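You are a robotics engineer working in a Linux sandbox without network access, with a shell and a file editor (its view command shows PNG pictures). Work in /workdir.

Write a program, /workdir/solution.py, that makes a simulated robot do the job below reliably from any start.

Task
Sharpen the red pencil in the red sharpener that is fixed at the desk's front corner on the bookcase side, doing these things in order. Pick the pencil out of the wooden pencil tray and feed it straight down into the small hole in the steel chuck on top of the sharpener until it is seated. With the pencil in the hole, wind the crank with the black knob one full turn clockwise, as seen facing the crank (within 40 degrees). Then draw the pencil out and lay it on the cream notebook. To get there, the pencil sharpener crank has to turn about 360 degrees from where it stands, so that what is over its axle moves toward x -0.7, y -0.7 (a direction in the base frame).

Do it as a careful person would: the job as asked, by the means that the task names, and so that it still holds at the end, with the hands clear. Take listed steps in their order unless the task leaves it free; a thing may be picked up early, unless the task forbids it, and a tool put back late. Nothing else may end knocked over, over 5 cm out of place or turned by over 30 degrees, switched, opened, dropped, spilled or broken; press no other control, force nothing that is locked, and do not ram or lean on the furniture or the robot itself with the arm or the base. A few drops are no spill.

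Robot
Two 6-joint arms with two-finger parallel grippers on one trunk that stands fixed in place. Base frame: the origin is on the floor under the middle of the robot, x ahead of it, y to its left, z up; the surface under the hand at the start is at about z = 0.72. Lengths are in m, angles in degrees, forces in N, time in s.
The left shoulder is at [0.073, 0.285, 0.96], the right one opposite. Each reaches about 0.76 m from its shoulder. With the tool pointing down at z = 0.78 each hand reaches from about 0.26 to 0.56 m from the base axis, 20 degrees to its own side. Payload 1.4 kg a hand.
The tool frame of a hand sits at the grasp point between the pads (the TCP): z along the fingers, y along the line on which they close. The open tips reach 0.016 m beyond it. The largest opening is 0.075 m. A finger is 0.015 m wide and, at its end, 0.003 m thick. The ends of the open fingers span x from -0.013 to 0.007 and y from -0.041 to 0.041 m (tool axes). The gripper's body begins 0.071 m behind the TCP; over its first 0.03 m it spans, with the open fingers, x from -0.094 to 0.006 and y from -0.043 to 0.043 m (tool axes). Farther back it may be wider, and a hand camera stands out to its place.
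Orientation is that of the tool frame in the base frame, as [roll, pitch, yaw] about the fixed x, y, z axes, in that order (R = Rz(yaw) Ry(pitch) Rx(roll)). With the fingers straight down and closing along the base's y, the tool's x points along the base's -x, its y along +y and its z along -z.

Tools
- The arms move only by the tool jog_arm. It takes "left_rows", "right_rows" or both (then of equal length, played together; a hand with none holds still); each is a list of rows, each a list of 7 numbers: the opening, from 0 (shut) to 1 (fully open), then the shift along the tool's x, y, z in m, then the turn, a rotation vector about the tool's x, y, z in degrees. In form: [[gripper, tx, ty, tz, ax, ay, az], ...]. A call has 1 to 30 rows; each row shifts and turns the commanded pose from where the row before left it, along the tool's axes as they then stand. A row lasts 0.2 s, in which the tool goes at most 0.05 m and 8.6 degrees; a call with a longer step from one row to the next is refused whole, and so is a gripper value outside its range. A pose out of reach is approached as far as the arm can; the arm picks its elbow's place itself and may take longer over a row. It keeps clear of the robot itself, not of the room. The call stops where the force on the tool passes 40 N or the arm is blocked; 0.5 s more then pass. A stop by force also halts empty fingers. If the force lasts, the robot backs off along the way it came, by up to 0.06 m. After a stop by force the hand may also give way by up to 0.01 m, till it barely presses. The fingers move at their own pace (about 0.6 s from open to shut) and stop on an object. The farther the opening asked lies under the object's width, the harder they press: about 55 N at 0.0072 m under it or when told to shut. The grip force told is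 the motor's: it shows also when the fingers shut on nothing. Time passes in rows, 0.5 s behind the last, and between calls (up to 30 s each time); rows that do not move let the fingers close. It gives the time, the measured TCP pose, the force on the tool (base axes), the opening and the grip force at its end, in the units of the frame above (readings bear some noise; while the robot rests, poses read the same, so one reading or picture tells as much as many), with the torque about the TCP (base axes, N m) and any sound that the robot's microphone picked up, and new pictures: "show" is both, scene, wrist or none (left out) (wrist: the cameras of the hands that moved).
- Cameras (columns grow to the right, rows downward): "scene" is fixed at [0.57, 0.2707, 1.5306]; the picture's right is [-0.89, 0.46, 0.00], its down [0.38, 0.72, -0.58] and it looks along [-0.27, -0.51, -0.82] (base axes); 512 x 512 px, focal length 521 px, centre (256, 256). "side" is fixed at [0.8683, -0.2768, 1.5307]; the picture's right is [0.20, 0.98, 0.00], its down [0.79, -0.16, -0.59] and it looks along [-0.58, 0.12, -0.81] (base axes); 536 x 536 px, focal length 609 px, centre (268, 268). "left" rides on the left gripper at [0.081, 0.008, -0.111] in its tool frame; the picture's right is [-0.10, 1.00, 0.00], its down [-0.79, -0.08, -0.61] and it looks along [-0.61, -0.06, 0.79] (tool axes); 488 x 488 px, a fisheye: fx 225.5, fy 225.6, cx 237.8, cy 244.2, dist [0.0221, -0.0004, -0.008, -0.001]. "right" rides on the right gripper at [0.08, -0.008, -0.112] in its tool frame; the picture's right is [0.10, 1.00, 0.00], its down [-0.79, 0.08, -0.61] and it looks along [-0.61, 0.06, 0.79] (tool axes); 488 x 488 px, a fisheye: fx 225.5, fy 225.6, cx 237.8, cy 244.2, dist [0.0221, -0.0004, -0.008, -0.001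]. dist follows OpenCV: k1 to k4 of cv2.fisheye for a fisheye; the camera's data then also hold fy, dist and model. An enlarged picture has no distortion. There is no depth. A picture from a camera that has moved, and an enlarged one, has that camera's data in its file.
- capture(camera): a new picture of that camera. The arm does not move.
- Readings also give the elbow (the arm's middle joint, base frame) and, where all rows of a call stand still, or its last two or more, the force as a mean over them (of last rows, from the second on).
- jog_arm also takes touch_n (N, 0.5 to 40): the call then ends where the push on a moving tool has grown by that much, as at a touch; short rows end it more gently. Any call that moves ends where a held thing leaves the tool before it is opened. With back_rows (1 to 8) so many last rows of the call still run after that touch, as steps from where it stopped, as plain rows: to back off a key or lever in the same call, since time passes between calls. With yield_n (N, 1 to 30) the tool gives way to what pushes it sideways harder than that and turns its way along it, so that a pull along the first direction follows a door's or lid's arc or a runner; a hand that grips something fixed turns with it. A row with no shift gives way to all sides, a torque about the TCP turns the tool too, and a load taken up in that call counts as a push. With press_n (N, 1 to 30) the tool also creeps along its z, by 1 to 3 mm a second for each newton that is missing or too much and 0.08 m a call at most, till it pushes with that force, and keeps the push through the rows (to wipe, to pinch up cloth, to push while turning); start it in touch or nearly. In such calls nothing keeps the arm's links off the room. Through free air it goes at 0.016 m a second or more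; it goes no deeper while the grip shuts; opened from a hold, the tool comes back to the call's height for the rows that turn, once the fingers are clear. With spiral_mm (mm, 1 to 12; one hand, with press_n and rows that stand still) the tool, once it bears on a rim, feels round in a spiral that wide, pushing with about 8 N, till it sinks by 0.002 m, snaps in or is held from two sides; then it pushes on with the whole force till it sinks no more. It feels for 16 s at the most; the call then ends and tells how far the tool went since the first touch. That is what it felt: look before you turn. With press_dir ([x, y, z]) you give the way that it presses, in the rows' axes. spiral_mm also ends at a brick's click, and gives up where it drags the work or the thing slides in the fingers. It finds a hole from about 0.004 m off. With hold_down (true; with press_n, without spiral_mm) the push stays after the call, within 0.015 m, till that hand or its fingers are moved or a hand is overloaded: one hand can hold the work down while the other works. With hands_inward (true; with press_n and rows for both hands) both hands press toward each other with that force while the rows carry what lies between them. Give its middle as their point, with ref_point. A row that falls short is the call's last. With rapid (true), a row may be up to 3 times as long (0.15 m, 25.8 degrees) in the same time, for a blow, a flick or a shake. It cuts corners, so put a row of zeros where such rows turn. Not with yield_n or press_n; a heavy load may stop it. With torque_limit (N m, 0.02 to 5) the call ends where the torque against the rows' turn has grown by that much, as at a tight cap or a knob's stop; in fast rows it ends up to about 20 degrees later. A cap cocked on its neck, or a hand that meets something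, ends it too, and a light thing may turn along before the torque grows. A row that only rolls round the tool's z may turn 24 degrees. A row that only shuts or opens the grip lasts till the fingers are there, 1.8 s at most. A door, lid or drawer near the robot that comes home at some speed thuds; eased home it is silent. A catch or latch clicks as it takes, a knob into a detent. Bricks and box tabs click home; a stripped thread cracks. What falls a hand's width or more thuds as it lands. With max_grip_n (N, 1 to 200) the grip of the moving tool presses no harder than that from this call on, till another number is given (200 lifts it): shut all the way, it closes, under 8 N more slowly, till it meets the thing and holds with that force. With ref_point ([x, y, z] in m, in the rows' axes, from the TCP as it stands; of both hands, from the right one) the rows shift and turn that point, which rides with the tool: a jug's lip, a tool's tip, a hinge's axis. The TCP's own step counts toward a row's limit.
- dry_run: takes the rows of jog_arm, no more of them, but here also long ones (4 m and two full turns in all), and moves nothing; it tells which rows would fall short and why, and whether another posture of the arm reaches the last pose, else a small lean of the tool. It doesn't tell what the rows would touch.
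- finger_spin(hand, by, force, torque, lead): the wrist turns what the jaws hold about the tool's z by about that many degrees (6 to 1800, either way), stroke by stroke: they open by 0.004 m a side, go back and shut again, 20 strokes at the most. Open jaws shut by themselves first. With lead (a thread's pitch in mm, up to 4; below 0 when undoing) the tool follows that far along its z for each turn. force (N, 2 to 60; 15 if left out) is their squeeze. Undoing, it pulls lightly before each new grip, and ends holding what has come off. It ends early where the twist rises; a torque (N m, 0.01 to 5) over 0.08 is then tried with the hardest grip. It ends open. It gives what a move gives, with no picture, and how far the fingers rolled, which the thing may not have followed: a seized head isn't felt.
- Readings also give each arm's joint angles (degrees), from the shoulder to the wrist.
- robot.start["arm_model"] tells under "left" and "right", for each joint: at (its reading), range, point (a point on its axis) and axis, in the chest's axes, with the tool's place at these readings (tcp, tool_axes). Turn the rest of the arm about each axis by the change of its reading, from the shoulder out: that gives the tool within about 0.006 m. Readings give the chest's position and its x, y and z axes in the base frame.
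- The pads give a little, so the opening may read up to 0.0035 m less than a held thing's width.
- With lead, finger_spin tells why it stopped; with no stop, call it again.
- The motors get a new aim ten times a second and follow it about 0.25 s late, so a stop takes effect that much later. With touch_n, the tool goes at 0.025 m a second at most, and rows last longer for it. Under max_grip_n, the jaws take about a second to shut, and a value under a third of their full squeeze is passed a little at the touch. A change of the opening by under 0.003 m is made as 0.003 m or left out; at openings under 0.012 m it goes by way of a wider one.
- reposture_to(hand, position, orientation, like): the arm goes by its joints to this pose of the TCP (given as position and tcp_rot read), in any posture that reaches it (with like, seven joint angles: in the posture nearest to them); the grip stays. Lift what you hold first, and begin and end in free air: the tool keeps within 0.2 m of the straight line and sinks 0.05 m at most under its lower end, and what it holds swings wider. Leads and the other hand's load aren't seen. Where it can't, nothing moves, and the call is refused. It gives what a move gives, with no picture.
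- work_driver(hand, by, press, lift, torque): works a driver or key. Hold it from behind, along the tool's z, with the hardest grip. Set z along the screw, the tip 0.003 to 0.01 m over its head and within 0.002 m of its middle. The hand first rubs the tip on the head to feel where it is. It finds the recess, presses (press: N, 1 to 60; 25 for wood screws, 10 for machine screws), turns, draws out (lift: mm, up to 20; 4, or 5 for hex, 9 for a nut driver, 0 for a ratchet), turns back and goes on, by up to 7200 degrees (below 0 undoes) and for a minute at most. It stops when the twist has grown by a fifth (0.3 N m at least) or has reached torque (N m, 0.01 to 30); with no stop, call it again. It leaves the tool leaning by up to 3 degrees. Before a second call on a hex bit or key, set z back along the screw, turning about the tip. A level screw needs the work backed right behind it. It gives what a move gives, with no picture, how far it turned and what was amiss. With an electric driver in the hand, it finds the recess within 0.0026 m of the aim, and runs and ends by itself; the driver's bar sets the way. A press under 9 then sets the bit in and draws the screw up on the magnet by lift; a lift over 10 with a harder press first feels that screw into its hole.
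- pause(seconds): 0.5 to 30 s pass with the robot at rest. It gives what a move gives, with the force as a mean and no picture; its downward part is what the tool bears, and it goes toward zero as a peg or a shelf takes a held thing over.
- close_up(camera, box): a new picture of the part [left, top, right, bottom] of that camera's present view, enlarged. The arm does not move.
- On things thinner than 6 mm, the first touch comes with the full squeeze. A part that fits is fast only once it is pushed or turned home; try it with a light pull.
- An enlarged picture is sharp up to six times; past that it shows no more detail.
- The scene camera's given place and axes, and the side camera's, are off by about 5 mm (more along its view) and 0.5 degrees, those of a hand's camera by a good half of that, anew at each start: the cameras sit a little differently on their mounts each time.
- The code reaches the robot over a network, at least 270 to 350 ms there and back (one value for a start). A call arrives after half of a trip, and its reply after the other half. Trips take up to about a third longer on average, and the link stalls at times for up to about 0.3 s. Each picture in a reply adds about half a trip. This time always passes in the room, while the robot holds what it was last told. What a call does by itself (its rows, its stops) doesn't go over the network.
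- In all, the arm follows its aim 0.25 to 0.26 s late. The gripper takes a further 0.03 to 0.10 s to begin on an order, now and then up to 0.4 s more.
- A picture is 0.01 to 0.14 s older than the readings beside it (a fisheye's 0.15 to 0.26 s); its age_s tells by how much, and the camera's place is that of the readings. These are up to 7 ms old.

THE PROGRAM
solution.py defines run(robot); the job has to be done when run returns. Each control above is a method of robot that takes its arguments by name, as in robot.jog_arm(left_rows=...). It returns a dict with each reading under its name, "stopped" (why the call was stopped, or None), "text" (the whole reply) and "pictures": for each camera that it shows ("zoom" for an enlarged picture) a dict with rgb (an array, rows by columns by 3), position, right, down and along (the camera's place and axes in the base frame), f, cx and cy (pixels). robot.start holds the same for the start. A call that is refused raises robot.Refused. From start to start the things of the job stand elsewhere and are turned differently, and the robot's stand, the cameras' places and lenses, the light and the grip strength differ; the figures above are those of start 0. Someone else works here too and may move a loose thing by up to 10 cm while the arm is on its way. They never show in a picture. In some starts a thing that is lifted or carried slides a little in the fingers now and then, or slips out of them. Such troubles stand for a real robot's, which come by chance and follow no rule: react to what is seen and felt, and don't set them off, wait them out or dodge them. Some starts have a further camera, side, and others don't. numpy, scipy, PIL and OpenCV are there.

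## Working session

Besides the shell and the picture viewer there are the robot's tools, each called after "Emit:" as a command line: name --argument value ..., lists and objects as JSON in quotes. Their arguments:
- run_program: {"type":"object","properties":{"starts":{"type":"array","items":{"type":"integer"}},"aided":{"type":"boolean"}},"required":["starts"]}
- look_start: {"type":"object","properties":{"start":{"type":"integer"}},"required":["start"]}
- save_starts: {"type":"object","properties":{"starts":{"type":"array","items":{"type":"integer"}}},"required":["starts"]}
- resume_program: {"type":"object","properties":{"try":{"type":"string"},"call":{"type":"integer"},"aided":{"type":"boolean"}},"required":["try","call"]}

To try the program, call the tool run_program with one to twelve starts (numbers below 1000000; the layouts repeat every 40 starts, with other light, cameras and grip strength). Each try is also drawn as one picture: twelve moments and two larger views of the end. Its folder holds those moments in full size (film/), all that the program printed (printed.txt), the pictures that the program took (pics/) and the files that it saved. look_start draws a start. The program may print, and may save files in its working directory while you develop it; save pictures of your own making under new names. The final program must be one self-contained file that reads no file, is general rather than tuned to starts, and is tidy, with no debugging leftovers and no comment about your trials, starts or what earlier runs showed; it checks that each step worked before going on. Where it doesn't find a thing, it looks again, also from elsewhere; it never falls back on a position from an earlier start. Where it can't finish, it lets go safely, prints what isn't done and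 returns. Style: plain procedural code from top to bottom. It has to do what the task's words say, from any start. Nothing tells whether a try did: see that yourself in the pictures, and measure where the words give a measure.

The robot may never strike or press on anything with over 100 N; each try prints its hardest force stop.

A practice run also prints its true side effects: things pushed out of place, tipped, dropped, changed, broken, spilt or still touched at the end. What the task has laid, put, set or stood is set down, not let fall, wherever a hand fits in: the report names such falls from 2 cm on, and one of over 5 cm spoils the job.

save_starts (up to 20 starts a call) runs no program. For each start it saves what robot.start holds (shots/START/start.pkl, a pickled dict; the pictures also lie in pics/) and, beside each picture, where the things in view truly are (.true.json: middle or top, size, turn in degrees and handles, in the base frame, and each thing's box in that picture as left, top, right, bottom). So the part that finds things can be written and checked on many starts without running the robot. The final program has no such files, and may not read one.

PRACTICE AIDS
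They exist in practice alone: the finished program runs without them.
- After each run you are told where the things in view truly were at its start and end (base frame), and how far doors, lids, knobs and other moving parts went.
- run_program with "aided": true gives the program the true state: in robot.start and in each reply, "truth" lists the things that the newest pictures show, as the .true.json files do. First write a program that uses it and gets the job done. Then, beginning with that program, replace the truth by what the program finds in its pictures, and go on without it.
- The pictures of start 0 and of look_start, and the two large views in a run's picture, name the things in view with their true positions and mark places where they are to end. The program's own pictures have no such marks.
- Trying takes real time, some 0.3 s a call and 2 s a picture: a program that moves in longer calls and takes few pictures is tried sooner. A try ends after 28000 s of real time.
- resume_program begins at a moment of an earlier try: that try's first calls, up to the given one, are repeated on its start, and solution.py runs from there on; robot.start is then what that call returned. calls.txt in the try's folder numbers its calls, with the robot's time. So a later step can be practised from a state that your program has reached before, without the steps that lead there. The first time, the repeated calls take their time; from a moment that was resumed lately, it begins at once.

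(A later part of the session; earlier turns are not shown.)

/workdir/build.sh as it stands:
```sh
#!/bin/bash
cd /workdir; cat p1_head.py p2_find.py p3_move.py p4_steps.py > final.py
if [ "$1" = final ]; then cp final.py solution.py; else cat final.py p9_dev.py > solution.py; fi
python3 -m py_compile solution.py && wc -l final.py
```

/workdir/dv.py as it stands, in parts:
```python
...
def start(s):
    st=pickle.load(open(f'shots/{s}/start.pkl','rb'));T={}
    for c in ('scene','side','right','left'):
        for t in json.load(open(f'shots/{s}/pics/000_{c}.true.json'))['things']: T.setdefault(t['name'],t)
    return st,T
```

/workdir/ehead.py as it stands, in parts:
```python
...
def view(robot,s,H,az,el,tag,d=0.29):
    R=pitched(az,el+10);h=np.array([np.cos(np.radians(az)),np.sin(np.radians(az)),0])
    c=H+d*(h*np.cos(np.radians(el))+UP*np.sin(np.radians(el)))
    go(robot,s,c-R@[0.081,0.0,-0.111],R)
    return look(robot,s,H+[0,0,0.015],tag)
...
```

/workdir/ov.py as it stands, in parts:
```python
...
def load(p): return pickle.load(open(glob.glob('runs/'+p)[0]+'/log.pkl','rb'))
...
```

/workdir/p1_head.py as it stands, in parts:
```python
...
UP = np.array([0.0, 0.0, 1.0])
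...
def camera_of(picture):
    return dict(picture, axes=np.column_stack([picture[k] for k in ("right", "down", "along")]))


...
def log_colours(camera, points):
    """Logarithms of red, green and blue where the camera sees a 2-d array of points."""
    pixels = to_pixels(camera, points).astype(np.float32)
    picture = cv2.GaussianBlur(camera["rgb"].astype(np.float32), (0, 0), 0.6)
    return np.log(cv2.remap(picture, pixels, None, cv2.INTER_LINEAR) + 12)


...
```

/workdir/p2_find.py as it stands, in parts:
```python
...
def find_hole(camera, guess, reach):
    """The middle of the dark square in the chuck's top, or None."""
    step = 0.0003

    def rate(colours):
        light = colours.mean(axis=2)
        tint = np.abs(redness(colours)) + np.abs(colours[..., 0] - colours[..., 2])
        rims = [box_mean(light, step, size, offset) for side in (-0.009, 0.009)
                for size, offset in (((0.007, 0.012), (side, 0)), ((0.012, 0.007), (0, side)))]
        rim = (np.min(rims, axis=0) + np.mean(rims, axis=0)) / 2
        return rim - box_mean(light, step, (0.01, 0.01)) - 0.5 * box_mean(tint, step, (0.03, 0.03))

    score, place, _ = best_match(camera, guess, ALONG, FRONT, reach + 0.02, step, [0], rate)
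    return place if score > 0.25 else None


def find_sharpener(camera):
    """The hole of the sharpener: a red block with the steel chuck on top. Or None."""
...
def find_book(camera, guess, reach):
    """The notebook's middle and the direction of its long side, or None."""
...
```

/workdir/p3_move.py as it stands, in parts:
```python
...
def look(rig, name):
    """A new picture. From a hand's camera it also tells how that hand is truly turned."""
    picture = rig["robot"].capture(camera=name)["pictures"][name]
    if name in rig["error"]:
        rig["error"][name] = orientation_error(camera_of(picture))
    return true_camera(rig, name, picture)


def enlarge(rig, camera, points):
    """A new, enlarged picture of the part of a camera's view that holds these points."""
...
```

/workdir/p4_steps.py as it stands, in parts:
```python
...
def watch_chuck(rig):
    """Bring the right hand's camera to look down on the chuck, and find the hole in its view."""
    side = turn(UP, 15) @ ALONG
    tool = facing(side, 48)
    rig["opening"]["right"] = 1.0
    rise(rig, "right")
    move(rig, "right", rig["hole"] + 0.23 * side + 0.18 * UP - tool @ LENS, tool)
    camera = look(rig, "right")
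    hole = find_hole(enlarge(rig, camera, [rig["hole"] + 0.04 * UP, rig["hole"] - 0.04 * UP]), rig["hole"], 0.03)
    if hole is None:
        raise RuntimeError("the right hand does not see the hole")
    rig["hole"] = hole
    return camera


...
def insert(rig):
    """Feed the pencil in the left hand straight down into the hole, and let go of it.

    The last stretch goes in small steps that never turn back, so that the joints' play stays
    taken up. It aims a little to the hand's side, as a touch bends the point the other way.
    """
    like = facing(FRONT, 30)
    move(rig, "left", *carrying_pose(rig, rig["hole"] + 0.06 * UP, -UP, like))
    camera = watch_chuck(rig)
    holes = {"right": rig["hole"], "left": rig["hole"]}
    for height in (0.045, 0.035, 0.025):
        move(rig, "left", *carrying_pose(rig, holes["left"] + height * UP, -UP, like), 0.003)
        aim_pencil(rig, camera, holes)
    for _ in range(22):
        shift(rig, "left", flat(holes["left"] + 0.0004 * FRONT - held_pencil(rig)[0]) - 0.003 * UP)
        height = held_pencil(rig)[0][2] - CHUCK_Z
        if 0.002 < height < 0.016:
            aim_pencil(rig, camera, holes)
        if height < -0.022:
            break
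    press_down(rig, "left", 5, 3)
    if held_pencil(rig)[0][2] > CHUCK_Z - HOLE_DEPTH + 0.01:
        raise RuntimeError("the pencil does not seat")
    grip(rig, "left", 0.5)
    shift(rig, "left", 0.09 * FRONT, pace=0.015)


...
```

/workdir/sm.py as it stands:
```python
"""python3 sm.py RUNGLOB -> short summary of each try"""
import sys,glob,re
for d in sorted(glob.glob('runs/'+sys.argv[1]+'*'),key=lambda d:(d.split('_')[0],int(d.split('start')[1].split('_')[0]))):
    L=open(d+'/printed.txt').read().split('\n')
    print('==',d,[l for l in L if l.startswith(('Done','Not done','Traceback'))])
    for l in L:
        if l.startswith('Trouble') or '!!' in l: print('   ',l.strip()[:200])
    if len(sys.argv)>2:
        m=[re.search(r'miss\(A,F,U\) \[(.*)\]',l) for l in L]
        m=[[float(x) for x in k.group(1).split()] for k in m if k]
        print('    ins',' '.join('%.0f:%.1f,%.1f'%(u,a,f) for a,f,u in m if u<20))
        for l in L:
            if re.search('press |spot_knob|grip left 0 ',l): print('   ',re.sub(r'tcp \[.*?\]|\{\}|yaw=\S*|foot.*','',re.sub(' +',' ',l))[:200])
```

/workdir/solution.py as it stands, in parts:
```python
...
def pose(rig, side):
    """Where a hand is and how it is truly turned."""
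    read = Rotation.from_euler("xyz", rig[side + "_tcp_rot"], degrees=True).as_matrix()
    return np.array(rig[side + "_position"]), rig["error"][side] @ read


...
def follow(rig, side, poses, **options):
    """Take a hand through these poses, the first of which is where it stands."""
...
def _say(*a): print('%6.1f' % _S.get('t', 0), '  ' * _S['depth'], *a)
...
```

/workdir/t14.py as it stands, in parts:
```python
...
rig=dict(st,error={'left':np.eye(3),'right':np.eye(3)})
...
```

```bash
cd /workdir && mkdir -p old/v24 && cp p*_*.py old/v24/ && python3 - <<'EOF'
import re
def sub(path, a, b, n=1):
    s=open(path).read(); assert s.count(a)==n, (path, a, s.count(a)); open(path,'w').write(s.replace(a,b))
sub('p1_head.py', "cv2.remap(picture, pixels, None, cv2.INTER_LINEAR) + 12)", "cv2.remap(picture, pixels, None, cv2.INTER_LINEAR, borderMode=cv2.BORDER_REPLICATE) + 12)")
sub('p2_find.py', "return place if score > 0.25 else None", "return place if score > 0.45 else None")
sub('p4_steps.py', '''    """Bring the right hand's camera to look down on the chuck, and find the hole in its view."""''', '''    """Bring the right hand's camera to look down on the chuck. Returns its picture."""''')
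sub('p4_steps.py', '''    camera = look(rig, "right")
    hole = find_hole(enlarge(rig, camera, [rig["hole"] + 0.04 * UP, rig["hole"] - 0.04 * UP]), rig["hole"], 0.03)
    if hole is None:
        raise RuntimeError("the right hand does not see the hole")
    rig["hole"] = hole
    return camera
''', '''    return look(rig, "right")
''')
sub('p4_steps.py', '''    holes = {"right": rig["hole"], "left": rig["hole"]}
''', '''    hole = find_hole(enlarge(rig, camera, [rig["hole"] + 0.05 * UP, rig["hole"] - 0.05 * UP]), rig["hole"], 0.02)
    if hole is None:
        raise RuntimeError("the right hand does not see the hole")
    rig["hole"], holes = hole, {"right": hole, "left": hole}
''')
EOF
./build.sh; cat t14.py | head -30; grep -l "find_sharpener" t*.py; python3 - <<'EOF'
import sys; sys.path.insert(0,'/workdir')
import os; os.chdir('/workdir')
import pickle, json, numpy as np, final as F
bm=F.best_match
def g(*a,**k):
    r=bm(*a,**k); g.s=r[0]; return r
F.best_match=g
for s in range(30):
    st=pickle.load(open(f'shots/{s}/start.pkl','rb')); out=[]
    for n in ('scene','side'):
        if n not in st['pictures']: continue
        T=json.load(open(f'shots/{s}/pics/000_{n}.true.json'))
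        T=T if isinstance(T,list) else T.get('things',T)
        t=[x for x in T if x['name']=='sharpener hole']
        h=F.find_sharpener(F.camera_of(st['pictures'][n])); sc=g.s
        b=F.find_book(F.camera_of(st['pictures'][n]),F.DESK_MIDDLE,F.DESK_REACH)
        tb=[x for x in T if x['name']=='stamp book']
        out.append(f"{n} {None if h is None else (np.round((h[:2]-t[0]['top'][:2])*1000) if t else h.round(3))} {sc:.2f} book {None if b is None else (np.round((b[0][:2]-(tb[0].get('centre') or tb[0].get('top'))[:2])*1000) if tb else b[0].round(3))} {g.s:.2f}")
    print(s,' | '.join(out))
EOF
```

```text
1023 final.py
import pickle,numpy as np
from final import *
for s in range(30):
    st=pickle.load(open(f'shots/{s}/start.pkl','rb'))
    if s<30: print(s,st['left_position'],st['right_position'],list(st['pictures']))
rig=dict(st,error={'left':np.eye(3),'right':np.eye(3)})
for h in ([.516,-.035],[.481,0],[.516,.035],[.587,.035],[.552,0],[.552,.07],[.552,-.07]):
    h=np.r_[h,CHUCK_Z];print(h,[reaches(rig,'left',h+f*FRONT+.12*UP,facing(FRONT,30)) for f in (.15,.2,.25)])
0 scene [-0. -6.] 0.92 book [  2. -10.] 0.95 | side [-1. -7.] 1.22 book [-0. -7.] 0.82
1 scene [ 1. 12.] 0.73 book [-1. 15.] 0.96 | side [-0.  1.] 1.21 book [1. 2.] 0.94
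2 scene [6. 7.] 0.90 book [10. 13.] 0.95 | side [-5.  3.] 0.90 book [-4.  7.] 0.96
3 scene [-18.  -9.] 1.00 book [-17.  -1.] 0.94 | side [-6. -6.] 0.76 book [-9. -6.] 0.95
4 scene [-0. -8.] 1.26 book [  0. -12.] 0.95 | side [7. 3.] 0.66 book [8. 2.] 0.94
5 scene [-3. -4.] 1.46 book [-6. -8.] 0.94 | side [ 6. -0.] 0.83 book [ 3. -3.] 0.96
6 scene [-4.  3.] 1.34 book [-3.  5.] 0.93 | side [-1.  5.] 1.18 book [-0.  6.] 0.95
7 scene [-4.  7.] 1.37 book [-3.  7.] 0.93 | side [ 1. -1.] 0.95 book [3. 0.] 0.84
8 scene [ 2. -4.] 1.32 book [-0. -6.] 0.95 | side None -0.11 book [  8. -12.] 0.96
9 scene [-9.  2.] 1.36 book [-13.   4.] 0.93 | side [-9.  1.] 0.99 book [-10.   1.] 0.75
10 scene [-2.  0.] 1.66 book [-3. -1.] 0.94 | side [ 3. -3.] 1.08 book [ 5. -4.] 0.93
11 scene [ 6. -5.] 1.07 book [ 6. -1.] 0.96 | side [ 0. -7.] 1.04 book [-0. -5.] 0.95
12 scene [1. 1.] 1.26 book [4. 3.] 0.94 | side [-3.  3.] 0.82 book [-2.  5.] 0.93
13 scene [ 2. -8.] 1.32 book [  1. -11.] 0.87 | side [ 3. -2.] 0.55 book [1. 1.] 0.92
14 scene [-6.  2.] 1.17 book [-9.  1.] 0.82 | side [-1.  5.] 0.98 book [-2.  3.] 0.94
15 scene [2. 8.] 1.05 book [1. 9.] 0.96 | side [ 2. -4.] 1.18 book [-0. -6.] 0.95
16 scene [-5.  6.] 1.28 book [-5. 11.] 0.95 | side [-8. -4.] 0.76 book [-6. -1.] 0.96
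17 scene [-6. -1.] 1.28 book [-7.  2.] 0.93 | side [-1. -1.] 0.91 book [1. 1.] 0.95
18 scene [ 7. -2.] 1.21 book [9. 1.] 0.92 | side [ 4. -1.] 0.74 book [5. 0.] 0.93
19 scene [-2. -2.] 1.48 book [-1. -3.] 0.95 | side [-6. -5.] 1.22 book [-7. -3.] 0.93
20 scene [-0.  4.] 0.59 book [-1.  5.] 0.96 | side [1. 9.] 1.07 book [-1.  9.] 0.94
21 scene [ 6. -9.] 1.31 book [  9. -12.] 0.93 | side [-2. -2.] 1.09 book [-5. -1.] 0.94
22 scene [-5. -2.] 1.45 book [-6. -1.] 0.92 | side [10.  7.] 0.91 book [15.  6.] 0.72
23 scene [ 4. 10.] 0.79 book [-0. 14.] 0.96 | side [2. 8.] 0.56 book [-3.  8.] 0.95
24 scene [12.  2.] 0.94 book [9. 6.] 0.95 | side [12.  4.] 0.93 book [11.  8.] 0.95
25 scene [-2. 10.] 0.99 book [-3. 16.] 0.95 | side [ -8. -11.] 0.55 book [-14. -11.] 0.96
26 scene [-2. -4.] 0.99 book [-1. -0.] 0.91 | side [1. 2.] 1.40 book [0. 6.] 0.92
27 scene [ 1. -1.] 1.30 book [2. 2.] 0.93 | side [ 5. -1.] 1.13 book [4. 4.] 0.94
28 scene [-13.   2.] 1.14 book [-15.   0.] 0.86 | side [-2.  1.] 0.79 book [-8.  1.] 0.96
29 scene [ 0. -8.] 1.16 book [ -2. -13.] 0.94 | side [1. 4.] 0.77 book [-2.  6.] 0.93
```

```bash
cd /workdir && python3 - <<'EOF'
def sub(path, a, b, n=1):
    s=open(path).read(); assert s.count(a)==n, (path, a, s.count(a)); open(path,'w').write(s.replace(a,b))
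sub('p4_steps.py', '''[rig["hole"] + 0.05 * UP, rig["hole"] - 0.05 * UP]), rig["hole"], 0.02)''', '''[rig["hole"] + 0.07 * UP, rig["hole"] - 0.07 * UP]), rig["hole"], 0.03)''')
EOF
cat > x_fault.py <<'EOF'

# ---- development only: my own faults, to exercise the recovery code
FAULTS = PLAN
def _which(robot):
    for s in FAULTS:
        if np.allclose(pickle.load(open(f'/workdir/shots/{s % 40}/start.pkl', 'rb'))['left_position'], robot.start['left_position'], atol=0.0015) and np.allclose(pickle.load(open(f'/workdir/shots/{s % 40}/start.pkl', 'rb'))['right_position'], robot.start['right_position'], atol=0.0015): return FAULTS[s]
def _let_go(rig, side):
    _say('!! FAULT let go', side)
    rig.update(rig['robot'].jog_arm(**{side + '_rows': [[0.4, 0, 0, 0, 0, 0, 0]] * 4}))
def _loosen(rig, side):
    _say('!! FAULT loosen', side)
    rig.update(rig['robot'].jog_arm(**{side + '_rows': [[0, 0, 0, 0, 0, 0, 0]] * 5}, max_grip_n=1))
    rig.update(rig['robot'].jog_arm(**{side + '_rows': [[0, 0, 0, 0, 0, 0, 0]] * 2}, max_grip_n=200))
def _before(name, fault, act):
    f = globals()[name]
    def g(*a, **k):
        if _S.get('fault') == fault and act(*a) is not False: _S['fault'] = None
        return f(*a, **k)
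    globals()[name] = g
_before('survey_shaft', 'meet', lambda rig, *a: (_let_go(rig, 'right'), setattr(_time, 'x', 0), follow(rig, 'right', [pose(rig, 'right')] * 2)) if _S.update(fault=None) is None else None)
_before('insert', 'left', lambda rig, *a: _let_go(rig, 'left'))
_before('put_down', 'book', lambda rig, *a: _let_go(rig, 'right'))
_before('hand_over', 'pivot', lambda rig, *a: _loosen(rig, 'right'))
_before('hand_over', 'tray', lambda rig, *a: _let_go(rig, 'right'))
_before('locate_book', 'pivot2', lambda rig, *a: _loosen(rig, 'right'))
_pt = picking_tilt
def picking_tilt(*a):
    if _S.get('fault') == 'reverse': _S['fault'] = None; _say('!! FAULT reverse'); return None
    return _pt(*a)
_run2 = run
def run(robot):
    _S['fault'] = _which(robot); print('FAULT PLAN', _S['fault']); _run2(robot)
EOF
./build.sh && sed 's/= PLAN/= {25:None, 1:"meet", 2:"left", 3:"book", 4:"pivot", 5:"reverse"}/' x_fault.py >> solution.py && python3 -m py_compile solution.py
```

```text
1023 final.py
```

Emit:
run_program --starts '[25,1,2,3,4,5]' --aided true

```text
start 25: the program ran to its end; ended at 320 s after 289 calls; force stops 0; side effects: none; picture: runs/024_start25/film.png
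truly, at the start (base frame, m): pencil middle [0.555, -0.287, 0.728], turned -135.0 degrees; sharpener hole top [0.516, 0.035, 0.802], turned -135.0 degrees; pencil sharpener crank middle [0.449, 0.067, 0.786], turned to 0.0 degrees (shut 0.0, open 360.0); stamp book middle [0.414, -0.205, 0.726], turned -125.0 degrees; music box lid middle [0.228, -0.468, 0.796], turned to -0.0 degrees (shut 0.0, open 100.0); alarm clock hour button middle [0.119, -0.552, 0.782], slid to -0.0 (shut 0.0, open 0.002); music box middle [0.23, -0.47, 0.755], turned -135.0 degrees; music box crank middle [0.166, -0.427, 0.758], turned to 0.1 degrees (shut 0.0, open 360.0); alarm clock minute button middle [0.091, -0.57, 0.782], slid to -0.0 (shut 0.0, open 0.002); snake plant middle [0.219, -0.686, 0.97], turned 45.0 degrees; alarm switch middle [0.058, -0.592, 0.787], slid to 0.0 (shut 0.0, open 0.016); alarm clock middle [0.081, -0.576, 0.75], turned -147.0 degrees; desk calendar middle [0.469, -0.472, 0.785], turned -135.0 degrees; coin purse middle [0.272, -0.301, 0.733]; shavings drawer middle [0.504, 0.047, 0.74], slid to 0.0 (shut 0.0, open 0.051); receipt drawer middle [0.125, -0.496, 0.626], slid to 0.0 (shut 0.0, open 0.296)
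truly, at the end (base frame, m): pencil middle [0.412, -0.198, 0.736], turned 174.0 degrees; sharpener hole top [0.516, 0.035, 0.802], turned -135.0 degrees; pencil sharpener crank middle [0.449, 0.067, 0.784], turned to 364.7 degrees (shut 0.0, open 360.0); stamp book middle [0.414, -0.203, 0.726], turned -125.0 degrees; pencil middle [0.541, -0.273, 0.728], turned -135.0 degrees; pencil tray middle [0.555, -0.288, 0.726], turned 45.0 degrees; pencil middle [0.57, -0.301, 0.728], turned -135.0 degrees; coin purse middle [0.272, -0.301, 0.733]; letter drawer middle [0.437, -0.182, 0.624], slid to 0.0 (shut 0.0, open 0.296); shavings drawer middle [0.504, 0.047, 0.74], slid to 0.0 (shut 0.0, open 0.051); guide book middle [0.725, -0.216, 0.815], turned -135.0 degrees; desk calendar middle [0.469, -0.472, 0.785], turned -135.0 degrees; guide book middle [0.746, -0.195, 0.815], turned -135.0 degrees; guide book middle [0.767, -0.173, 0.815], turned -135.0 degrees; music box lid middle [0.228, -0.468, 0.796], turned to -0.0 degrees (shut 0.0, open 100.0); music box middle [0.23, -0.47, 0.755], turned -135.0 degrees
truly, parts that move: pencil sharpener crank turns from 0 (shut) to 360 (open) degrees: 0 at the start, 0 to 364.7 on the way, 364.7 at the end; music box lid turns from 0 (shut) to 100 (open) degrees: -0 at the start, -0 to -0 on the way, -0 at the end; alarm clock hour button slides from 0 (shut) to 2 (open) mm: -0 at the start, -0 to -0 on the way, -0 at the end; music box crank turns from 0 (shut) to 360 (open) degrees: 0.1 at the start, 0.1 to 0.1 on the way, 0.1 at the end; alarm clock minute button slides from 0 (shut) to 2 (open) mm: -0 at the start, -0 to -0 on the way, -0 at the end; alarm switch slides from 0 (shut) to 16 (open) mm: 0 at the start,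 0 to 0 on the way, 0 at the end; shavings drawer slides from 0 (shut) to 51 (open) mm: 0 at the start, 0 to 0 on the way, 0 at the end; receipt drawer slides from 0 (shut) to 296 (open) mm: 0 at the start, 0 to 0 on the way, 0 at the end
931,0.7275] [-0.9925,0.1219,0.]) score 0.95 | centre=[0.412, -0.198, 0.736] yaw=174.0 tilt=90 foot_top_z=[0.732, 0.739]
 318.0  trace_shaft right [[0.3474,-0.1847,0.7275],[0.4965,-0.2004,0.7275]] score 0.95 | centre=[0.412, -0.198, 0.736] yaw=174.0 tilt=90 foot_top_z=[0.732, 0.739]
 318.0  cone_contrast 0.2014 
 318.0  cone_contrast 0.1937 
Done: the pencil is sharpened and lies on the notebook.
..................................................................................................................................................................................................................................................................................................................................................................................................................................................................................................................................................................................................................................................................................................................................................................................................................................................................................................................................................................................................................................................................................................................................................................................................................................................................................................................................................................................................................................................................................................................................................................................................................................................................................................................................................................................................................................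..................................................................................................................................................................................................................................................................................................................................................

start 1: the program ran to its end; ended at 416 s after 398 calls; force stops 0; side effects: pencil is still touched; picture: runs/024_start1/film.png
truly, at the start (base frame, m): pencil middle [0.536, -0.305, 0.728], turned -135.0 degrees; sharpener hole top [0.481, 0.0, 0.802], turned -135.0 degrees; pencil sharpener crank middle [0.414, 0.031, 0.786], turned to 0.0 degrees (shut 0.0, open 360.0); stamp book middle [0.457, -0.192, 0.726], turned 143.0 degrees; coin purse middle [0.237, -0.336, 0.733]; shavings drawer middle [0.469, 0.012, 0.74], slid to 0.0 (shut 0.0, open 0.051); music box lid middle [0.192, -0.504, 0.796], turned to -0.0 degrees (shut 0.0, open 100.0); desk calendar middle [0.45, -0.49, 0.785], turned -135.0 degrees; music box crank middle [0.13, -0.463, 0.758], turned to 0.1 degrees (shut 0.0, open 360.0); pencil middle [0.522, -0.291, 0.728], turned -135.0 degrees; pencil tray middle [0.535, -0.306, 0.726], turned 45.0 degrees; music box middle [0.194, -0.506, 0.755], turned -135.0 degrees; pencil middle [0.55, -0.319, 0.728], turned -135.0 degrees; letter drawer middle [0.401, -0.218, 0.624], slid to 0.0 (shut 0.0, open 0.296); guide book middle [0.689, -0.251, 0.815], turned -135.0 degrees; alarm clock hour button middle [0.084, -0.587, 0.782], slid to -0.0 (shut 0.0, open 0.002)
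truly, at the end (base frame, m): pencil middle [0.487, -0.01, 0.98], turned -29.0 degrees; sharpener hole top [0.481, 0.0, 0.802], turned -135.0 degrees; pencil sharpener crank middle [0.414, 0.031, 0.786], turned to 0.0 degrees (shut 0.0, open 360.0); stamp book middle [0.46, -0.194, 0.726], turned 144.0 degrees; shavings drawer middle [0.469, 0.012, 0.74], slid to 0.0 (shut 0.0, open 0.051); pencil middle [0.522, -0.291, 0.728], turned -135.0 degrees; pencil tray middle [0.535, -0.306, 0.726], turned 45.0 degrees; pencil middle [0.551, -0.319, 0.728], turned -135.0 degrees; guide book middle [0.689, -0.251, 0.815], turned -135.0 degrees; guide book middle [0.711, -0.23, 0.815], turned -135.0 degrees; letter drawer middle [0.401, -0.218, 0.624], slid to 0.0 (shut 0.0, open 0.296); guide book middle [0.732, -0.209, 0.815], turned -135.0 degrees; coin purse middle [0.237, -0.336, 0.733]; desk calendar middle [0.45, -0.49, 0.785], turned -135.0 degrees
truly, parts that move: pencil sharpener crank turns from 0 (shut) to 360 (open) degrees: 0 at the start, 0 to 0 on the way, 0 at the end; shavings drawer slides from 0 (shut) to 51 (open) mm: 0 at the start, 0 to 0 on the way, 0 at the end; music box lid turns from 0 (shut) to 100 (open) degrees: -0 at the start, -0 to -0 on the way, -0 at the end; music box crank turns from 0 (shut) to 360 (open) degrees: 0.1 at the start, 0.1 to 0.1 on the way, 0.1 at the end; letter drawer slides from 0 (shut) to 296 (open) mm: 0 at the start, 0 to 0 on the way, 0 at the end; alarm clock hour button slides from 0 (shut) to 2 (open) mm: -0 at the start, -0 to -0 on the way, -0 at the end
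uld meet the other arm; short by 0.016 m and 6.0 degrees)
 415.9    !! None left hand out of reach, approached as far as the arm can: row 1 (row 1: the arm would meet the other arm; short by 0.021 m and 7.0 degrees)
Trouble with putting the pencil aside: the left hand does not get to its place.
Not done: feeding the pencil into the sharpener, winding the crank, laying the pencil on the notebook.
.................................................................................................................................................................................................................................................................................................................................................................................................................................................................................................................................................................................................................................................................................................................................................................................................................................................................................................................................................................................................................................................................................................................................................................................................................................................................................................................................................................................................................................................................................................................................................................................................................................................................................................................................................................................................................................................................................................................................................................................................................................................................................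...................................................................................................

start 2: the program ran to its end; ended at 415 s after 320 calls; force stops 0; side effects: pencil was dropped, not set down; pencil was let fall 17 cm into its place; picture: runs/024_start2/film.png
truly, at the start (base frame, m): pencil middle [0.584, -0.258, 0.728], turned -135.0 degrees; sharpener hole top [0.516, 0.035, 0.802], turned -135.0 degrees; pencil sharpener crank middle [0.449, 0.067, 0.786], turned to 0.0 degrees (shut 0.0, open 360.0); stamp book middle [0.433, -0.206, 0.726], turned 166.0 degrees; music box lid middle [0.228, -0.468, 0.796], turned to -0.0 degrees (shut 0.0, open 100.0); alarm clock hour button middle [0.119, -0.552, 0.782], slid to -0.0 (shut 0.0, open 0.002); music box crank middle [0.166, -0.427, 0.758], turned to 0.1 degrees (shut 0.0, open 360.0); music box middle [0.23, -0.47, 0.755], turned -135.0 degrees; alarm clock minute button middle [0.091, -0.57, 0.782], slid to -0.0 (shut 0.0, open 0.002); snake plant middle [0.219, -0.686, 0.97], turned 45.0 degrees; alarm switch middle [0.058, -0.592, 0.787], slid to 0.0 (shut 0.0, open 0.016); alarm clock middle [0.081, -0.576, 0.75], turned -147.0 degrees; coin purse middle [0.272, -0.301, 0.733]; shavings drawer middle [0.504, 0.047, 0.74], slid to 0.0 (shut 0.0, open 0.051); desk calendar middle [0.498, -0.443, 0.785], turned -135.0 degrees; receipt drawer middle [0.125, -0.496, 0.626], slid to 0.0 (shut 0.0, open 0.296)
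truly, at the end (base frame, m): pencil middle [0.44, -0.211, 0.736], turned 106.0 degrees; sharpener hole top [0.516, 0.035, 0.802], turned -135.0 degrees; pencil sharpener crank middle [0.449, 0.067, 0.781], turned to 372.6 degrees (shut 0.0, open 360.0); stamp book middle [0.433, -0.205, 0.726], turned 166.0 degrees; pencil middle [0.57, -0.244, 0.728], turned -135.0 degrees; pencil tray middle [0.583, -0.259, 0.726], turned 45.0 degrees; pencil middle [0.598, -0.272, 0.728], turned -135.0 degrees; coin purse middle [0.272, -0.301, 0.733]; letter drawer middle [0.437, -0.182, 0.624], slid to 0.0 (shut 0.0, open 0.296); guide book middle [0.725, -0.216, 0.815], turned -135.0 degrees; desk calendar middle [0.498, -0.443, 0.785], turned -135.0 degrees; shavings drawer middle [0.504, 0.047, 0.74], slid to 0.0 (shut 0.0, open 0.051); guide book middle [0.746, -0.195, 0.815], turned -135.0 degrees; guide book middle [0.767, -0.173, 0.815], turned -135.0 degrees; music box lid middle [0.228, -0.468, 0.796], turned to -0.0 degrees (shut 0.0, open 100.0); music box middle [0.23, -0.47, 0.755], turned -135.0 degrees
truly, parts that move: pencil sharpener crank turns from 0 (shut) to 360 (open) degrees: 0 at the start, 0 to 372.6 on the way, 372.6 at the end; music box lid turns from 0 (shut) to 100 (open) degrees: -0 at the start, -0 to -0 on the way, -0 at the end; alarm clock hour button slides from 0 (shut) to 2 (open) mm: -0 at the start, -0 to -0 on the way, -0 at the end; music box crank turns from 0 (shut) to 360 (open) degrees: 0.1 at the start, 0.1 to 0.1 on the way, 0.1 at the end; alarm clock minute button slides from 0 (shut) to 2 (open) mm: -0 at the start, -0 to -0 on the way, -0 at the end; alarm switch slides from 0 (shut) to 16 (open) mm: 0 at the start, 0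 to 0 on the way, 0 at the end; shavings drawer slides from 0 (shut) to 51 (open) mm: 0 at the start, 0 to 0 on the way, 0 at the end; receipt drawer slides from 0 (shut) to 296 (open) mm: 0 at the start, 0 to 0 on the way, 0 at the end
.2019,0.7275] [0.2924,-0.9563,0.]) score 0.96 | centre=[0.44, -0.211, 0.736] yaw=106.0 tilt=90 foot_top_z=[0.732, 0.739]
 413.2  trace_shaft right [[0.4608,-0.2705,0.7275],[0.4187,-0.1276,0.7275]] score 0.96 | centre=[0.44, -0.211, 0.736] yaw=106.0 tilt=90 foot_top_z=[0.732, 0.739]
 413.2  cone_contrast 0.2915 
 413.2  cone_contrast 0.1564 
Done: the pencil is sharpened and lies on the notebook.
....................................................................................................................................................................................................................................................................................................................................................................................................................................................................................................................................................................................................................................................................................................................................................................................................................................................................................................................................................................................................................................................................................................................................................................................................................................................................................................................................................................................................................................................................................................................................................................................................................................................................................................................................................................................................................................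................................................................................................................................................................................................................................................................................................................................................

start 3: the program ran to its end; ended at 379 s after 391 calls; force stops 0; side effects: pencil is still touched; picture: runs/024_start3/film.png
truly, at the start (base frame, m): pencil middle [0.647, -0.266, 0.728], turned -135.0 degrees; sharpener hole top [0.587, 0.035, 0.802], turned -135.0 degrees; pencil sharpener crank middle [0.52, 0.067, 0.786], turned to 0.0 degrees (shut 0.0, open 360.0); stamp book middle [0.537, -0.159, 0.726], turned -102.0 degrees; music box lid middle [0.298, -0.468, 0.796], turned to -0.0 degrees (shut 0.0, open 100.0); alarm clock hour button middle [0.19, -0.552, 0.782], slid to -0.0 (shut 0.0, open 0.002); alarm clock minute button middle [0.162, -0.57, 0.782], slid to -0.0 (shut 0.0, open 0.002); music box crank middle [0.237, -0.427, 0.758], turned to 0.1 degrees (shut 0.0, open 360.0); alarm switch middle [0.128, -0.592, 0.787], slid to 0.0 (shut 0.0, open 0.016); music box middle [0.3, -0.47, 0.755], turned -135.0 degrees; alarm clock middle [0.152, -0.576, 0.75], turned -147.0 degrees; snake plant middle [0.29, -0.686, 0.97], turned 45.0 degrees; coin purse middle [0.343, -0.301, 0.733]; receipt drawer middle [0.196, -0.496, 0.626], slid to 0.0 (shut 0.0, open 0.296); desk calendar middle [0.561, -0.451, 0.785], turned -135.0 degrees; shavings drawer middle [0.575, 0.047, 0.74], slid to 0.0 (shut 0.0, open 0.051)
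truly, at the end (base frame, m): pencil middle [0.592, 0.06, 0.972], turned 31.0 degrees; sharpener hole top [0.587, 0.035, 0.802], turned -135.0 degrees; pencil sharpener crank middle [0.52, 0.067, 0.786], turned to 0.0 degrees (shut 0.0, open 360.0); stamp book middle [0.537, -0.159, 0.726], turned -102.0 degrees; shavings drawer middle [0.575, 0.047, 0.74], slid to 0.0 (shut 0.0, open 0.051); pencil middle [0.634, -0.252, 0.728], turned -135.0 degrees; pencil tray middle [0.649, -0.268, 0.726], turned 46.0 degrees; guide book middle [0.795, -0.216, 0.815], turned -135.0 degrees; pencil middle [0.668, -0.284, 0.728], turned -131.0 degrees; letter drawer middle [0.508, -0.182, 0.624], slid to 0.0 (shut 0.0, open 0.296); guide book middle [0.817, -0.195, 0.815], turned -135.0 degrees; coin purse middle [0.343, -0.301, 0.733]; guide book middle [0.838, -0.173, 0.815], turned -135.0 degrees; desk calendar middle [0.563, -0.453, 0.785], turned -136.0 degrees
truly, parts that move: pencil sharpener crank turns from 0 (shut) to 360 (open) degrees: 0 at the start, 0 to 0 on the way, 0 at the end; music box lid turns from 0 (shut) to 100 (open) degrees: -0 at the start, -0 to -0 on the way, -0 at the end; alarm clock hour button slides from 0 (shut) to 2 (open) mm: -0 at the start, -0 to -0 on the way, -0 at the end; alarm clock minute button slides from 0 (shut) to 2 (open) mm: -0 at the start, -0 to -0 on the way, -0 at the end; music box crank turns from 0 (shut) to 360 (open) degrees: 0.1 at the start, 0.1 to 0.1 on the way, 0.1 at the end; alarm switch slides from 0 (shut) to 16 (open) mm: 0 at the start, 0 to 0 on the way, 0 at the end; receipt drawer slides from 0 (shut) to 296 (open) mm: 0 at the start, 0 to 0 on the way, 0 at the end; shavings drawer slides from 0 (shut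) to 51 (open) mm: 0 at the start, 0 to 0 on the way, 0 at the end
uld meet the other arm; short by 0.016 m and 7.0 degrees)
 379.0    !! None left hand out of reach, approached as far as the arm can: row 1 (row 1: the arm would meet the other arm; short by 0.008 m and 3.0 degrees)
Trouble with putting the pencil aside: the left hand does not get to its place.
Not done: feeding the pencil into the sharpener, winding the crank, laying the pencil on the notebook.
..............................................................................................................................................................................................................................................................................................................................................................................................................................................................................................................................................................................................................................................................................................................................................................................................................................................................................................................................................................................................................................................................................................................................................................................................................................................................................................................................................................................................................................................................................................................................................................................................................................................................................................................................................................................................................................................................................................................................................................................................................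......................................................................................................................................................................

start 4: the program ran to its end; ended at 272 s after 224 calls; force stops 0; side effects: none; picture: runs/024_start4/film.png
truly, at the start (base frame, m): pencil middle [0.579, -0.262, 0.728], turned -135.0 degrees; sharpener hole top [0.516, 0.035, 0.802], turned -135.0 degrees; pencil sharpener crank middle [0.449, 0.067, 0.786], turned to 0.0 degrees (shut 0.0, open 360.0); stamp book middle [0.417, -0.198, 0.726], turned 53.0 degrees; music box lid middle [0.228, -0.468, 0.796], turned to -0.0 degrees (shut 0.0, open 100.0); alarm clock hour button middle [0.119, -0.552, 0.782], slid to -0.0 (shut 0.0, open 0.002); music box middle [0.23, -0.47, 0.755], turned -135.0 degrees; music box crank middle [0.166, -0.427, 0.758], turned to 0.1 degrees (shut 0.0, open 360.0); alarm clock minute button middle [0.091, -0.57, 0.782], slid to -0.0 (shut 0.0, open 0.002); snake plant middle [0.219, -0.686, 0.97], turned 45.0 degrees; alarm switch middle [0.058, -0.592, 0.787], slid to 0.0 (shut 0.0, open 0.016); alarm clock middle [0.081, -0.576, 0.75], turned -147.0 degrees; coin purse middle [0.272, -0.301, 0.733]; desk calendar middle [0.493, -0.447, 0.785], turned -135.0 degrees; shavings drawer middle [0.504, 0.047, 0.74], slid to 0.0 (shut 0.0, open 0.051); receipt drawer middle [0.125, -0.496, 0.626], slid to 0.0 (shut 0.0, open 0.296)
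truly, at the end (base frame, m): pencil middle [0.411, -0.205, 0.736], turned 174.0 degrees; sharpener hole top [0.516, 0.035, 0.802], turned -135.0 degrees; pencil sharpener crank middle [0.449, 0.067, 0.786], turned to 359.8 degrees (shut 0.0, open 360.0); stamp book middle [0.417, -0.198, 0.726], turned 53.0 degrees; pencil middle [0.565, -0.248, 0.728], turned -135.0 degrees; pencil tray middle [0.579, -0.263, 0.726], turned 45.0 degrees; pencil middle [0.594, -0.276, 0.728], turned -135.0 degrees; coin purse middle [0.272, -0.301, 0.733]; letter drawer middle [0.437, -0.182, 0.624], slid to 0.0 (shut 0.0, open 0.296); shavings drawer middle [0.504, 0.047, 0.74], slid to 0.0 (shut 0.0, open 0.051); desk calendar middle [0.493, -0.447, 0.785], turned -135.0 degrees; guide book middle [0.725, -0.216, 0.815], turned -135.0 degrees; guide book middle [0.746, -0.195, 0.815], turned -135.0 degrees; guide book middle [0.767, -0.173, 0.815], turned -135.0 degrees; music box lid middle [0.228, -0.468, 0.796], turned to -0.0 degrees (shut 0.0, open 100.0); music box middle [0.23, -0.47, 0.755], turned -135.0 degrees
truly, parts that move: pencil sharpener crank turns from 0 (shut) to 360 (open) degrees: 0 at the start, 0 to 359.8 on the way, 359.8 at the end; music box lid turns from 0 (shut) to 100 (open) degrees: -0 at the start, -0 to -0 on the way, -0 at the end; alarm clock hour button slides from 0 (shut) to 2 (open) mm: -0 at the start, -0 to -0 on the way, -0 at the end; music box crank turns from 0 (shut) to 360 (open) degrees: 0.1 at the start, 0.1 to 0.1 on the way, 0.1 at the end; alarm clock minute button slides from 0 (shut) to 2 (open) mm: -0 at the start, -0 to -0 on the way, -0 at the end; alarm switch slides from 0 (shut) to 16 (open) mm: 0 at the start, 0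 to 0 on the way, 0 at the end; shavings drawer slides from 0 (shut) to 51 (open) mm: 0 at the start, 0 to 0 on the way, 0 at the end; receipt drawer slides from 0 (shut) to 296 (open) mm: 0 at the start, 0 to 0 on the way, 0 at the end
202,0.7275] [-0.9962,0.0872,0.]) score 0.94 | centre=[0.411, -0.205, 0.736] yaw=174.0 tilt=90 foot_top_z=[0.732, 0.739]
 270.2  trace_shaft right [[0.3462,-0.1947,0.7275],[0.4935,-0.2085,0.7275]] score 0.94 | centre=[0.411, -0.205, 0.736] yaw=174.0 tilt=90 foot_top_z=[0.732, 0.739]
 270.2  cone_contrast 0.1862 
 270.2  cone_contrast 0.3634 
Done: the pencil is sharpened and lies on the notebook.
....................................................................................................................................................................................................................................................................................................................................................................................................................................................................................................................................................................................................................................................................................................................................................................................................................................................................................................................................................................................................................................................................................................................................................................................................................................................................................................................................................................................................................................................................................................................................................................................................................................................................................................................................................................................................................................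................................................................................................................................................................................................................................................................................................................................................

start 5: the program ran to its end; ended at 427 s after 399 calls; force stops 0; side effects: none; picture: runs/024_start5/film.png
truly, at the start (base frame, m): pencil middle [0.574, -0.338, 0.728], turned -135.0 degrees; sharpener hole top [0.516, -0.035, 0.802], turned -135.0 degrees; pencil sharpener crank middle [0.449, -0.004, 0.786], turned to 0.0 degrees (shut 0.0, open 360.0); stamp book middle [0.435, -0.267, 0.726], turned -23.0 degrees; coin purse middle [0.272, -0.371, 0.733]; music box lid middle [0.228, -0.539, 0.796], turned to -0.0 degrees (shut 0.0, open 100.0); shavings drawer middle [0.504, -0.024, 0.74], slid to 0.0 (shut 0.0, open 0.051); music box crank middle [0.166, -0.498, 0.758], turned to 0.1 degrees (shut 0.0, open 360.0); desk calendar middle [0.488, -0.523, 0.785], turned -135.0 degrees; music box middle [0.23, -0.541, 0.755], turned -135.0 degrees; pencil middle [0.56, -0.324, 0.728], turned -135.0 degrees; pencil tray middle [0.573, -0.339, 0.726], turned 45.0 degrees; pencil middle [0.588, -0.352, 0.728], turned -135.0 degrees; letter drawer middle [0.437, -0.253, 0.624], slid to 0.0 (shut 0.0, open 0.296); alarm clock hour button middle [0.119, -0.622, 0.782], slid to -0.0 (shut 0.0, open 0.002)
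truly, at the end (base frame, m): pencil middle [0.441, -0.273, 0.736], turned -81.0 degrees; sharpener hole top [0.516, -0.035, 0.802], turned -135.0 degrees; pencil sharpener crank middle [0.449, -0.004, 0.782], turned to 368.8 degrees (shut 0.0, open 360.0); stamp book middle [0.435, -0.267, 0.726], turned -23.0 degrees; pencil middle [0.561, -0.325, 0.728], turned -135.0 degrees; pencil tray middle [0.574, -0.34, 0.726], turned 46.0 degrees; pencil middle [0.589, -0.353, 0.728], turned -134.0 degrees; coin purse middle [0.272, -0.371, 0.733]; letter drawer middle [0.437, -0.253, 0.624], slid to 0.0 (shut 0.0, open 0.296); shavings drawer middle [0.504, -0.024, 0.74], slid to 0.0 (shut 0.0, open 0.051); guide book middle [0.725, -0.286, 0.815], turned -135.0 degrees; desk calendar middle [0.488, -0.523, 0.785], turned -135.0 degrees; guide book middle [0.746, -0.265, 0.815], turned -135.0 degrees; guide book middle [0.767, -0.244, 0.815], turned -135.0 degrees; music box lid middle [0.228, -0.539, 0.796], turned to -0.0 degrees (shut 0.0, open 100.0); music box middle [0.23, -0.541, 0.755], turned -135.0 degrees
truly, parts that move: pencil sharpener crank turns from 0 (shut) to 360 (open) degrees: 0 at the start, 0 to 368.8 on the way, 368.8 at the end; music box lid turns from 0 (shut) to 100 (open) degrees: -0 at the start, -0 to -0 on the way, -0 at the end; shavings drawer slides from 0 (shut) to 51 (open) mm: 0 at the start, 0 to 0 on the way, 0 at the end; music box crank turns from 0 (shut) to 360 (open) degrees: 0.1 at the start, 0.1 to 0.1 on the way, 0.1 at the end; letter drawer slides from 0 (shut) to 296 (open) mm: 0 at the start, 0 to 0 on the way, 0 at the end; alarm clock hour button slides from 0 (shut) to 2 (open) mm: -0 at the start, -0 to -0 on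 the way, -0 at the end
78,0.7275] [0.1564,-0.9877,0.]) score 0.96 | centre=[0.441, -0.273, 0.736] yaw=-81.0 tilt=90 foot_top_z=[0.732, 0.739]
 425.4  trace_shaft right [[0.4536,-0.3364,0.7275],[0.4302,-0.1893,0.7275]] score 0.96 | centre=[0.441, -0.273, 0.736] yaw=-81.0 tilt=90 foot_top_z=[0.732, 0.739]
 425.4  cone_contrast 0.2751 
 425.4  cone_contrast 0.06181 
Done: the pencil is sharpened and lies on the notebook.
.........................................................................................................................................................................................................................................................................................................................................................................................................................................................................................................................................................................................................................................................................................................................................................................................................................................................................................................................................................................................................................................................................................................................................................................................................................................................................................................................................................................................................................................................................................................................................................................................................................................................................................................................................................................................................................................................................................................................................................................................................................................................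...........................................................................................................................
```

```bash
cd /workdir; python3 sm.py 024 | cut -c1-170 | uniq -c | head -n 70
```

```text
      1 == runs/024_start1 ['Not done: feeding the pencil into the sharpener, winding the crank, laying the pencil on the notebook.']
      1     41.3    !! FAULT let go right
      1     43.7    !! None heard: thud
      1     Trouble with feeding the pencil into the sharpener: the pencil left the right hand.
      1     Trouble with feeding the pencil into the sharpener: the pencil is no longer where it was.
      5     Trouble with feeding the pencil into the sharpener: the pencil does not seat.
      1     414.8    !! None left hand out of reach, approached as far as the arm can: row 7 (row 7: the arm would meet the other arm; short by 0.016 m and 6.0 degrees)
      1     415.9    !! None left hand out of reach, approached as far as the arm can: row 1 (row 1: the arm would meet the other arm; short by 0.021 m and 7.0 degrees)
      1     Trouble with putting the pencil aside: the left hand does not get to its place.
      1 == runs/024_start2 ['Done: the pencil is sharpened and lies on the notebook.']
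      1     61.5  !! FAULT let go left
      1     63.4  !! None heard: thud
      1     Trouble with feeding the pencil into the sharpener: the pencil left the left hand.
      1 == runs/024_start3 ['Not done: feeding the pencil into the sharpener, winding the crank, laying the pencil on the notebook.']
      1     38.3    !! stopped in row 4 (right hand): the held thing left the tool; the commanded pose is now the measured one
      1     Trouble with feeding the pencil into the sharpener: the pencil left the right hand.
      4     Trouble with feeding the pencil into the sharpener: the pencil does not seat.
      1     360.4    !! None left hand out of reach, approached as far as the arm can: row 1 (row 1: the arm can't take that pose from this posture; short by 0.008 m and 3.0 degr
      1     361.5    !! None left hand out of reach, approached as far as the arm can: row 1 (row 1: the arm can't take that pose from this posture; short by 0.011 m and 5.0 degr
      1     362.5    !! None left hand out of reach, approached as far as the arm can: row 1 (row 1: the arm can't take that pose from this posture; short by 0.011 m and 5.0 degr
      1     363.5    !! None left hand out of reach, approached as far as the arm can: row 1 (row 1: the arm can't take that pose from this posture; short by 0.011 m and 4.0 degr
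      1     Trouble with feeding the pencil into the sharpener: the left hand does not get to its place.
      1     364.5    !! None left hand out of reach, approached as far as the arm can: row 1 (row 1: the arm can't take that pose from this posture; short by 0.005 m and 0.0 degr
      1     365.5    !! None left hand out of reach, approached as far as the arm can: row 1 (row 1: the arm can't take that pose from this posture; short by 0.008 m and 0.0 degr
      1     366.8    !! None left hand out of reach, approached as far as the arm can: row 2 (row 2: the arm can't take that pose from this posture; short by 0.009 m and 0.0 degr
      1     Trouble with getting clear: the left hand does not get to its place.
      1     367.8    !! None left hand out of reach, approached as far as the arm can: row 1 (row 1: the arm can't take that pose from this posture; short by 0.02 m and 1.0 degre
      1     370.8    !! None left hand out of reach, approached as far as the arm can: row 1 (row 1: the arm can't take that pose from this posture; short by 0.012 m and 2.0 degr
      1     371.8    !! None left hand out of reach, approached as far as the arm can: row 1 (row 1: the arm can't take that pose from this posture; short by 0.017 m and 3.0 degr
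      1     372.8    !! None left hand out of reach, approached as far as the arm can: row 1 (row 1: the arm can't take that pose from this posture; short by 0.02 m and 3.0 degre
      1     Trouble with feeding the pencil into the sharpener: the left hand does not get to its place.
      1     373.8  !! FAULT let go right
      1     378.0    !! None left hand out of reach, approached as far as the arm can: row 6 (row 6: the arm would meet the other arm; short by 0.016 m and 7.0 degrees)
      1     379.0    !! None left hand out of reach, approached as far as the arm can: row 1 (row 1: the arm would meet the other arm; short by 0.008 m and 3.0 degrees)
      1     Trouble with putting the pencil aside: the left hand does not get to its place.
      1 == runs/024_start4 ['Done: the pencil is sharpened and lies on the notebook.']
      1     40.1  !! FAULT loosen right
      1 == runs/024_start5 ['Done: the pencil is sharpened and lies on the notebook.']
      1     7.1    !! FAULT reverse
      1     Trouble with feeding the pencil into the sharpener: the pencil is out of reach.
      3     Trouble with feeding the pencil into the sharpener: the pencil does not seat.
      1 == runs/024_start25 ['Done: the pencil is sharpened and lies on the notebook.']
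      1     Trouble with feeding the pencil into the sharpener: the pencil does not seat.
```

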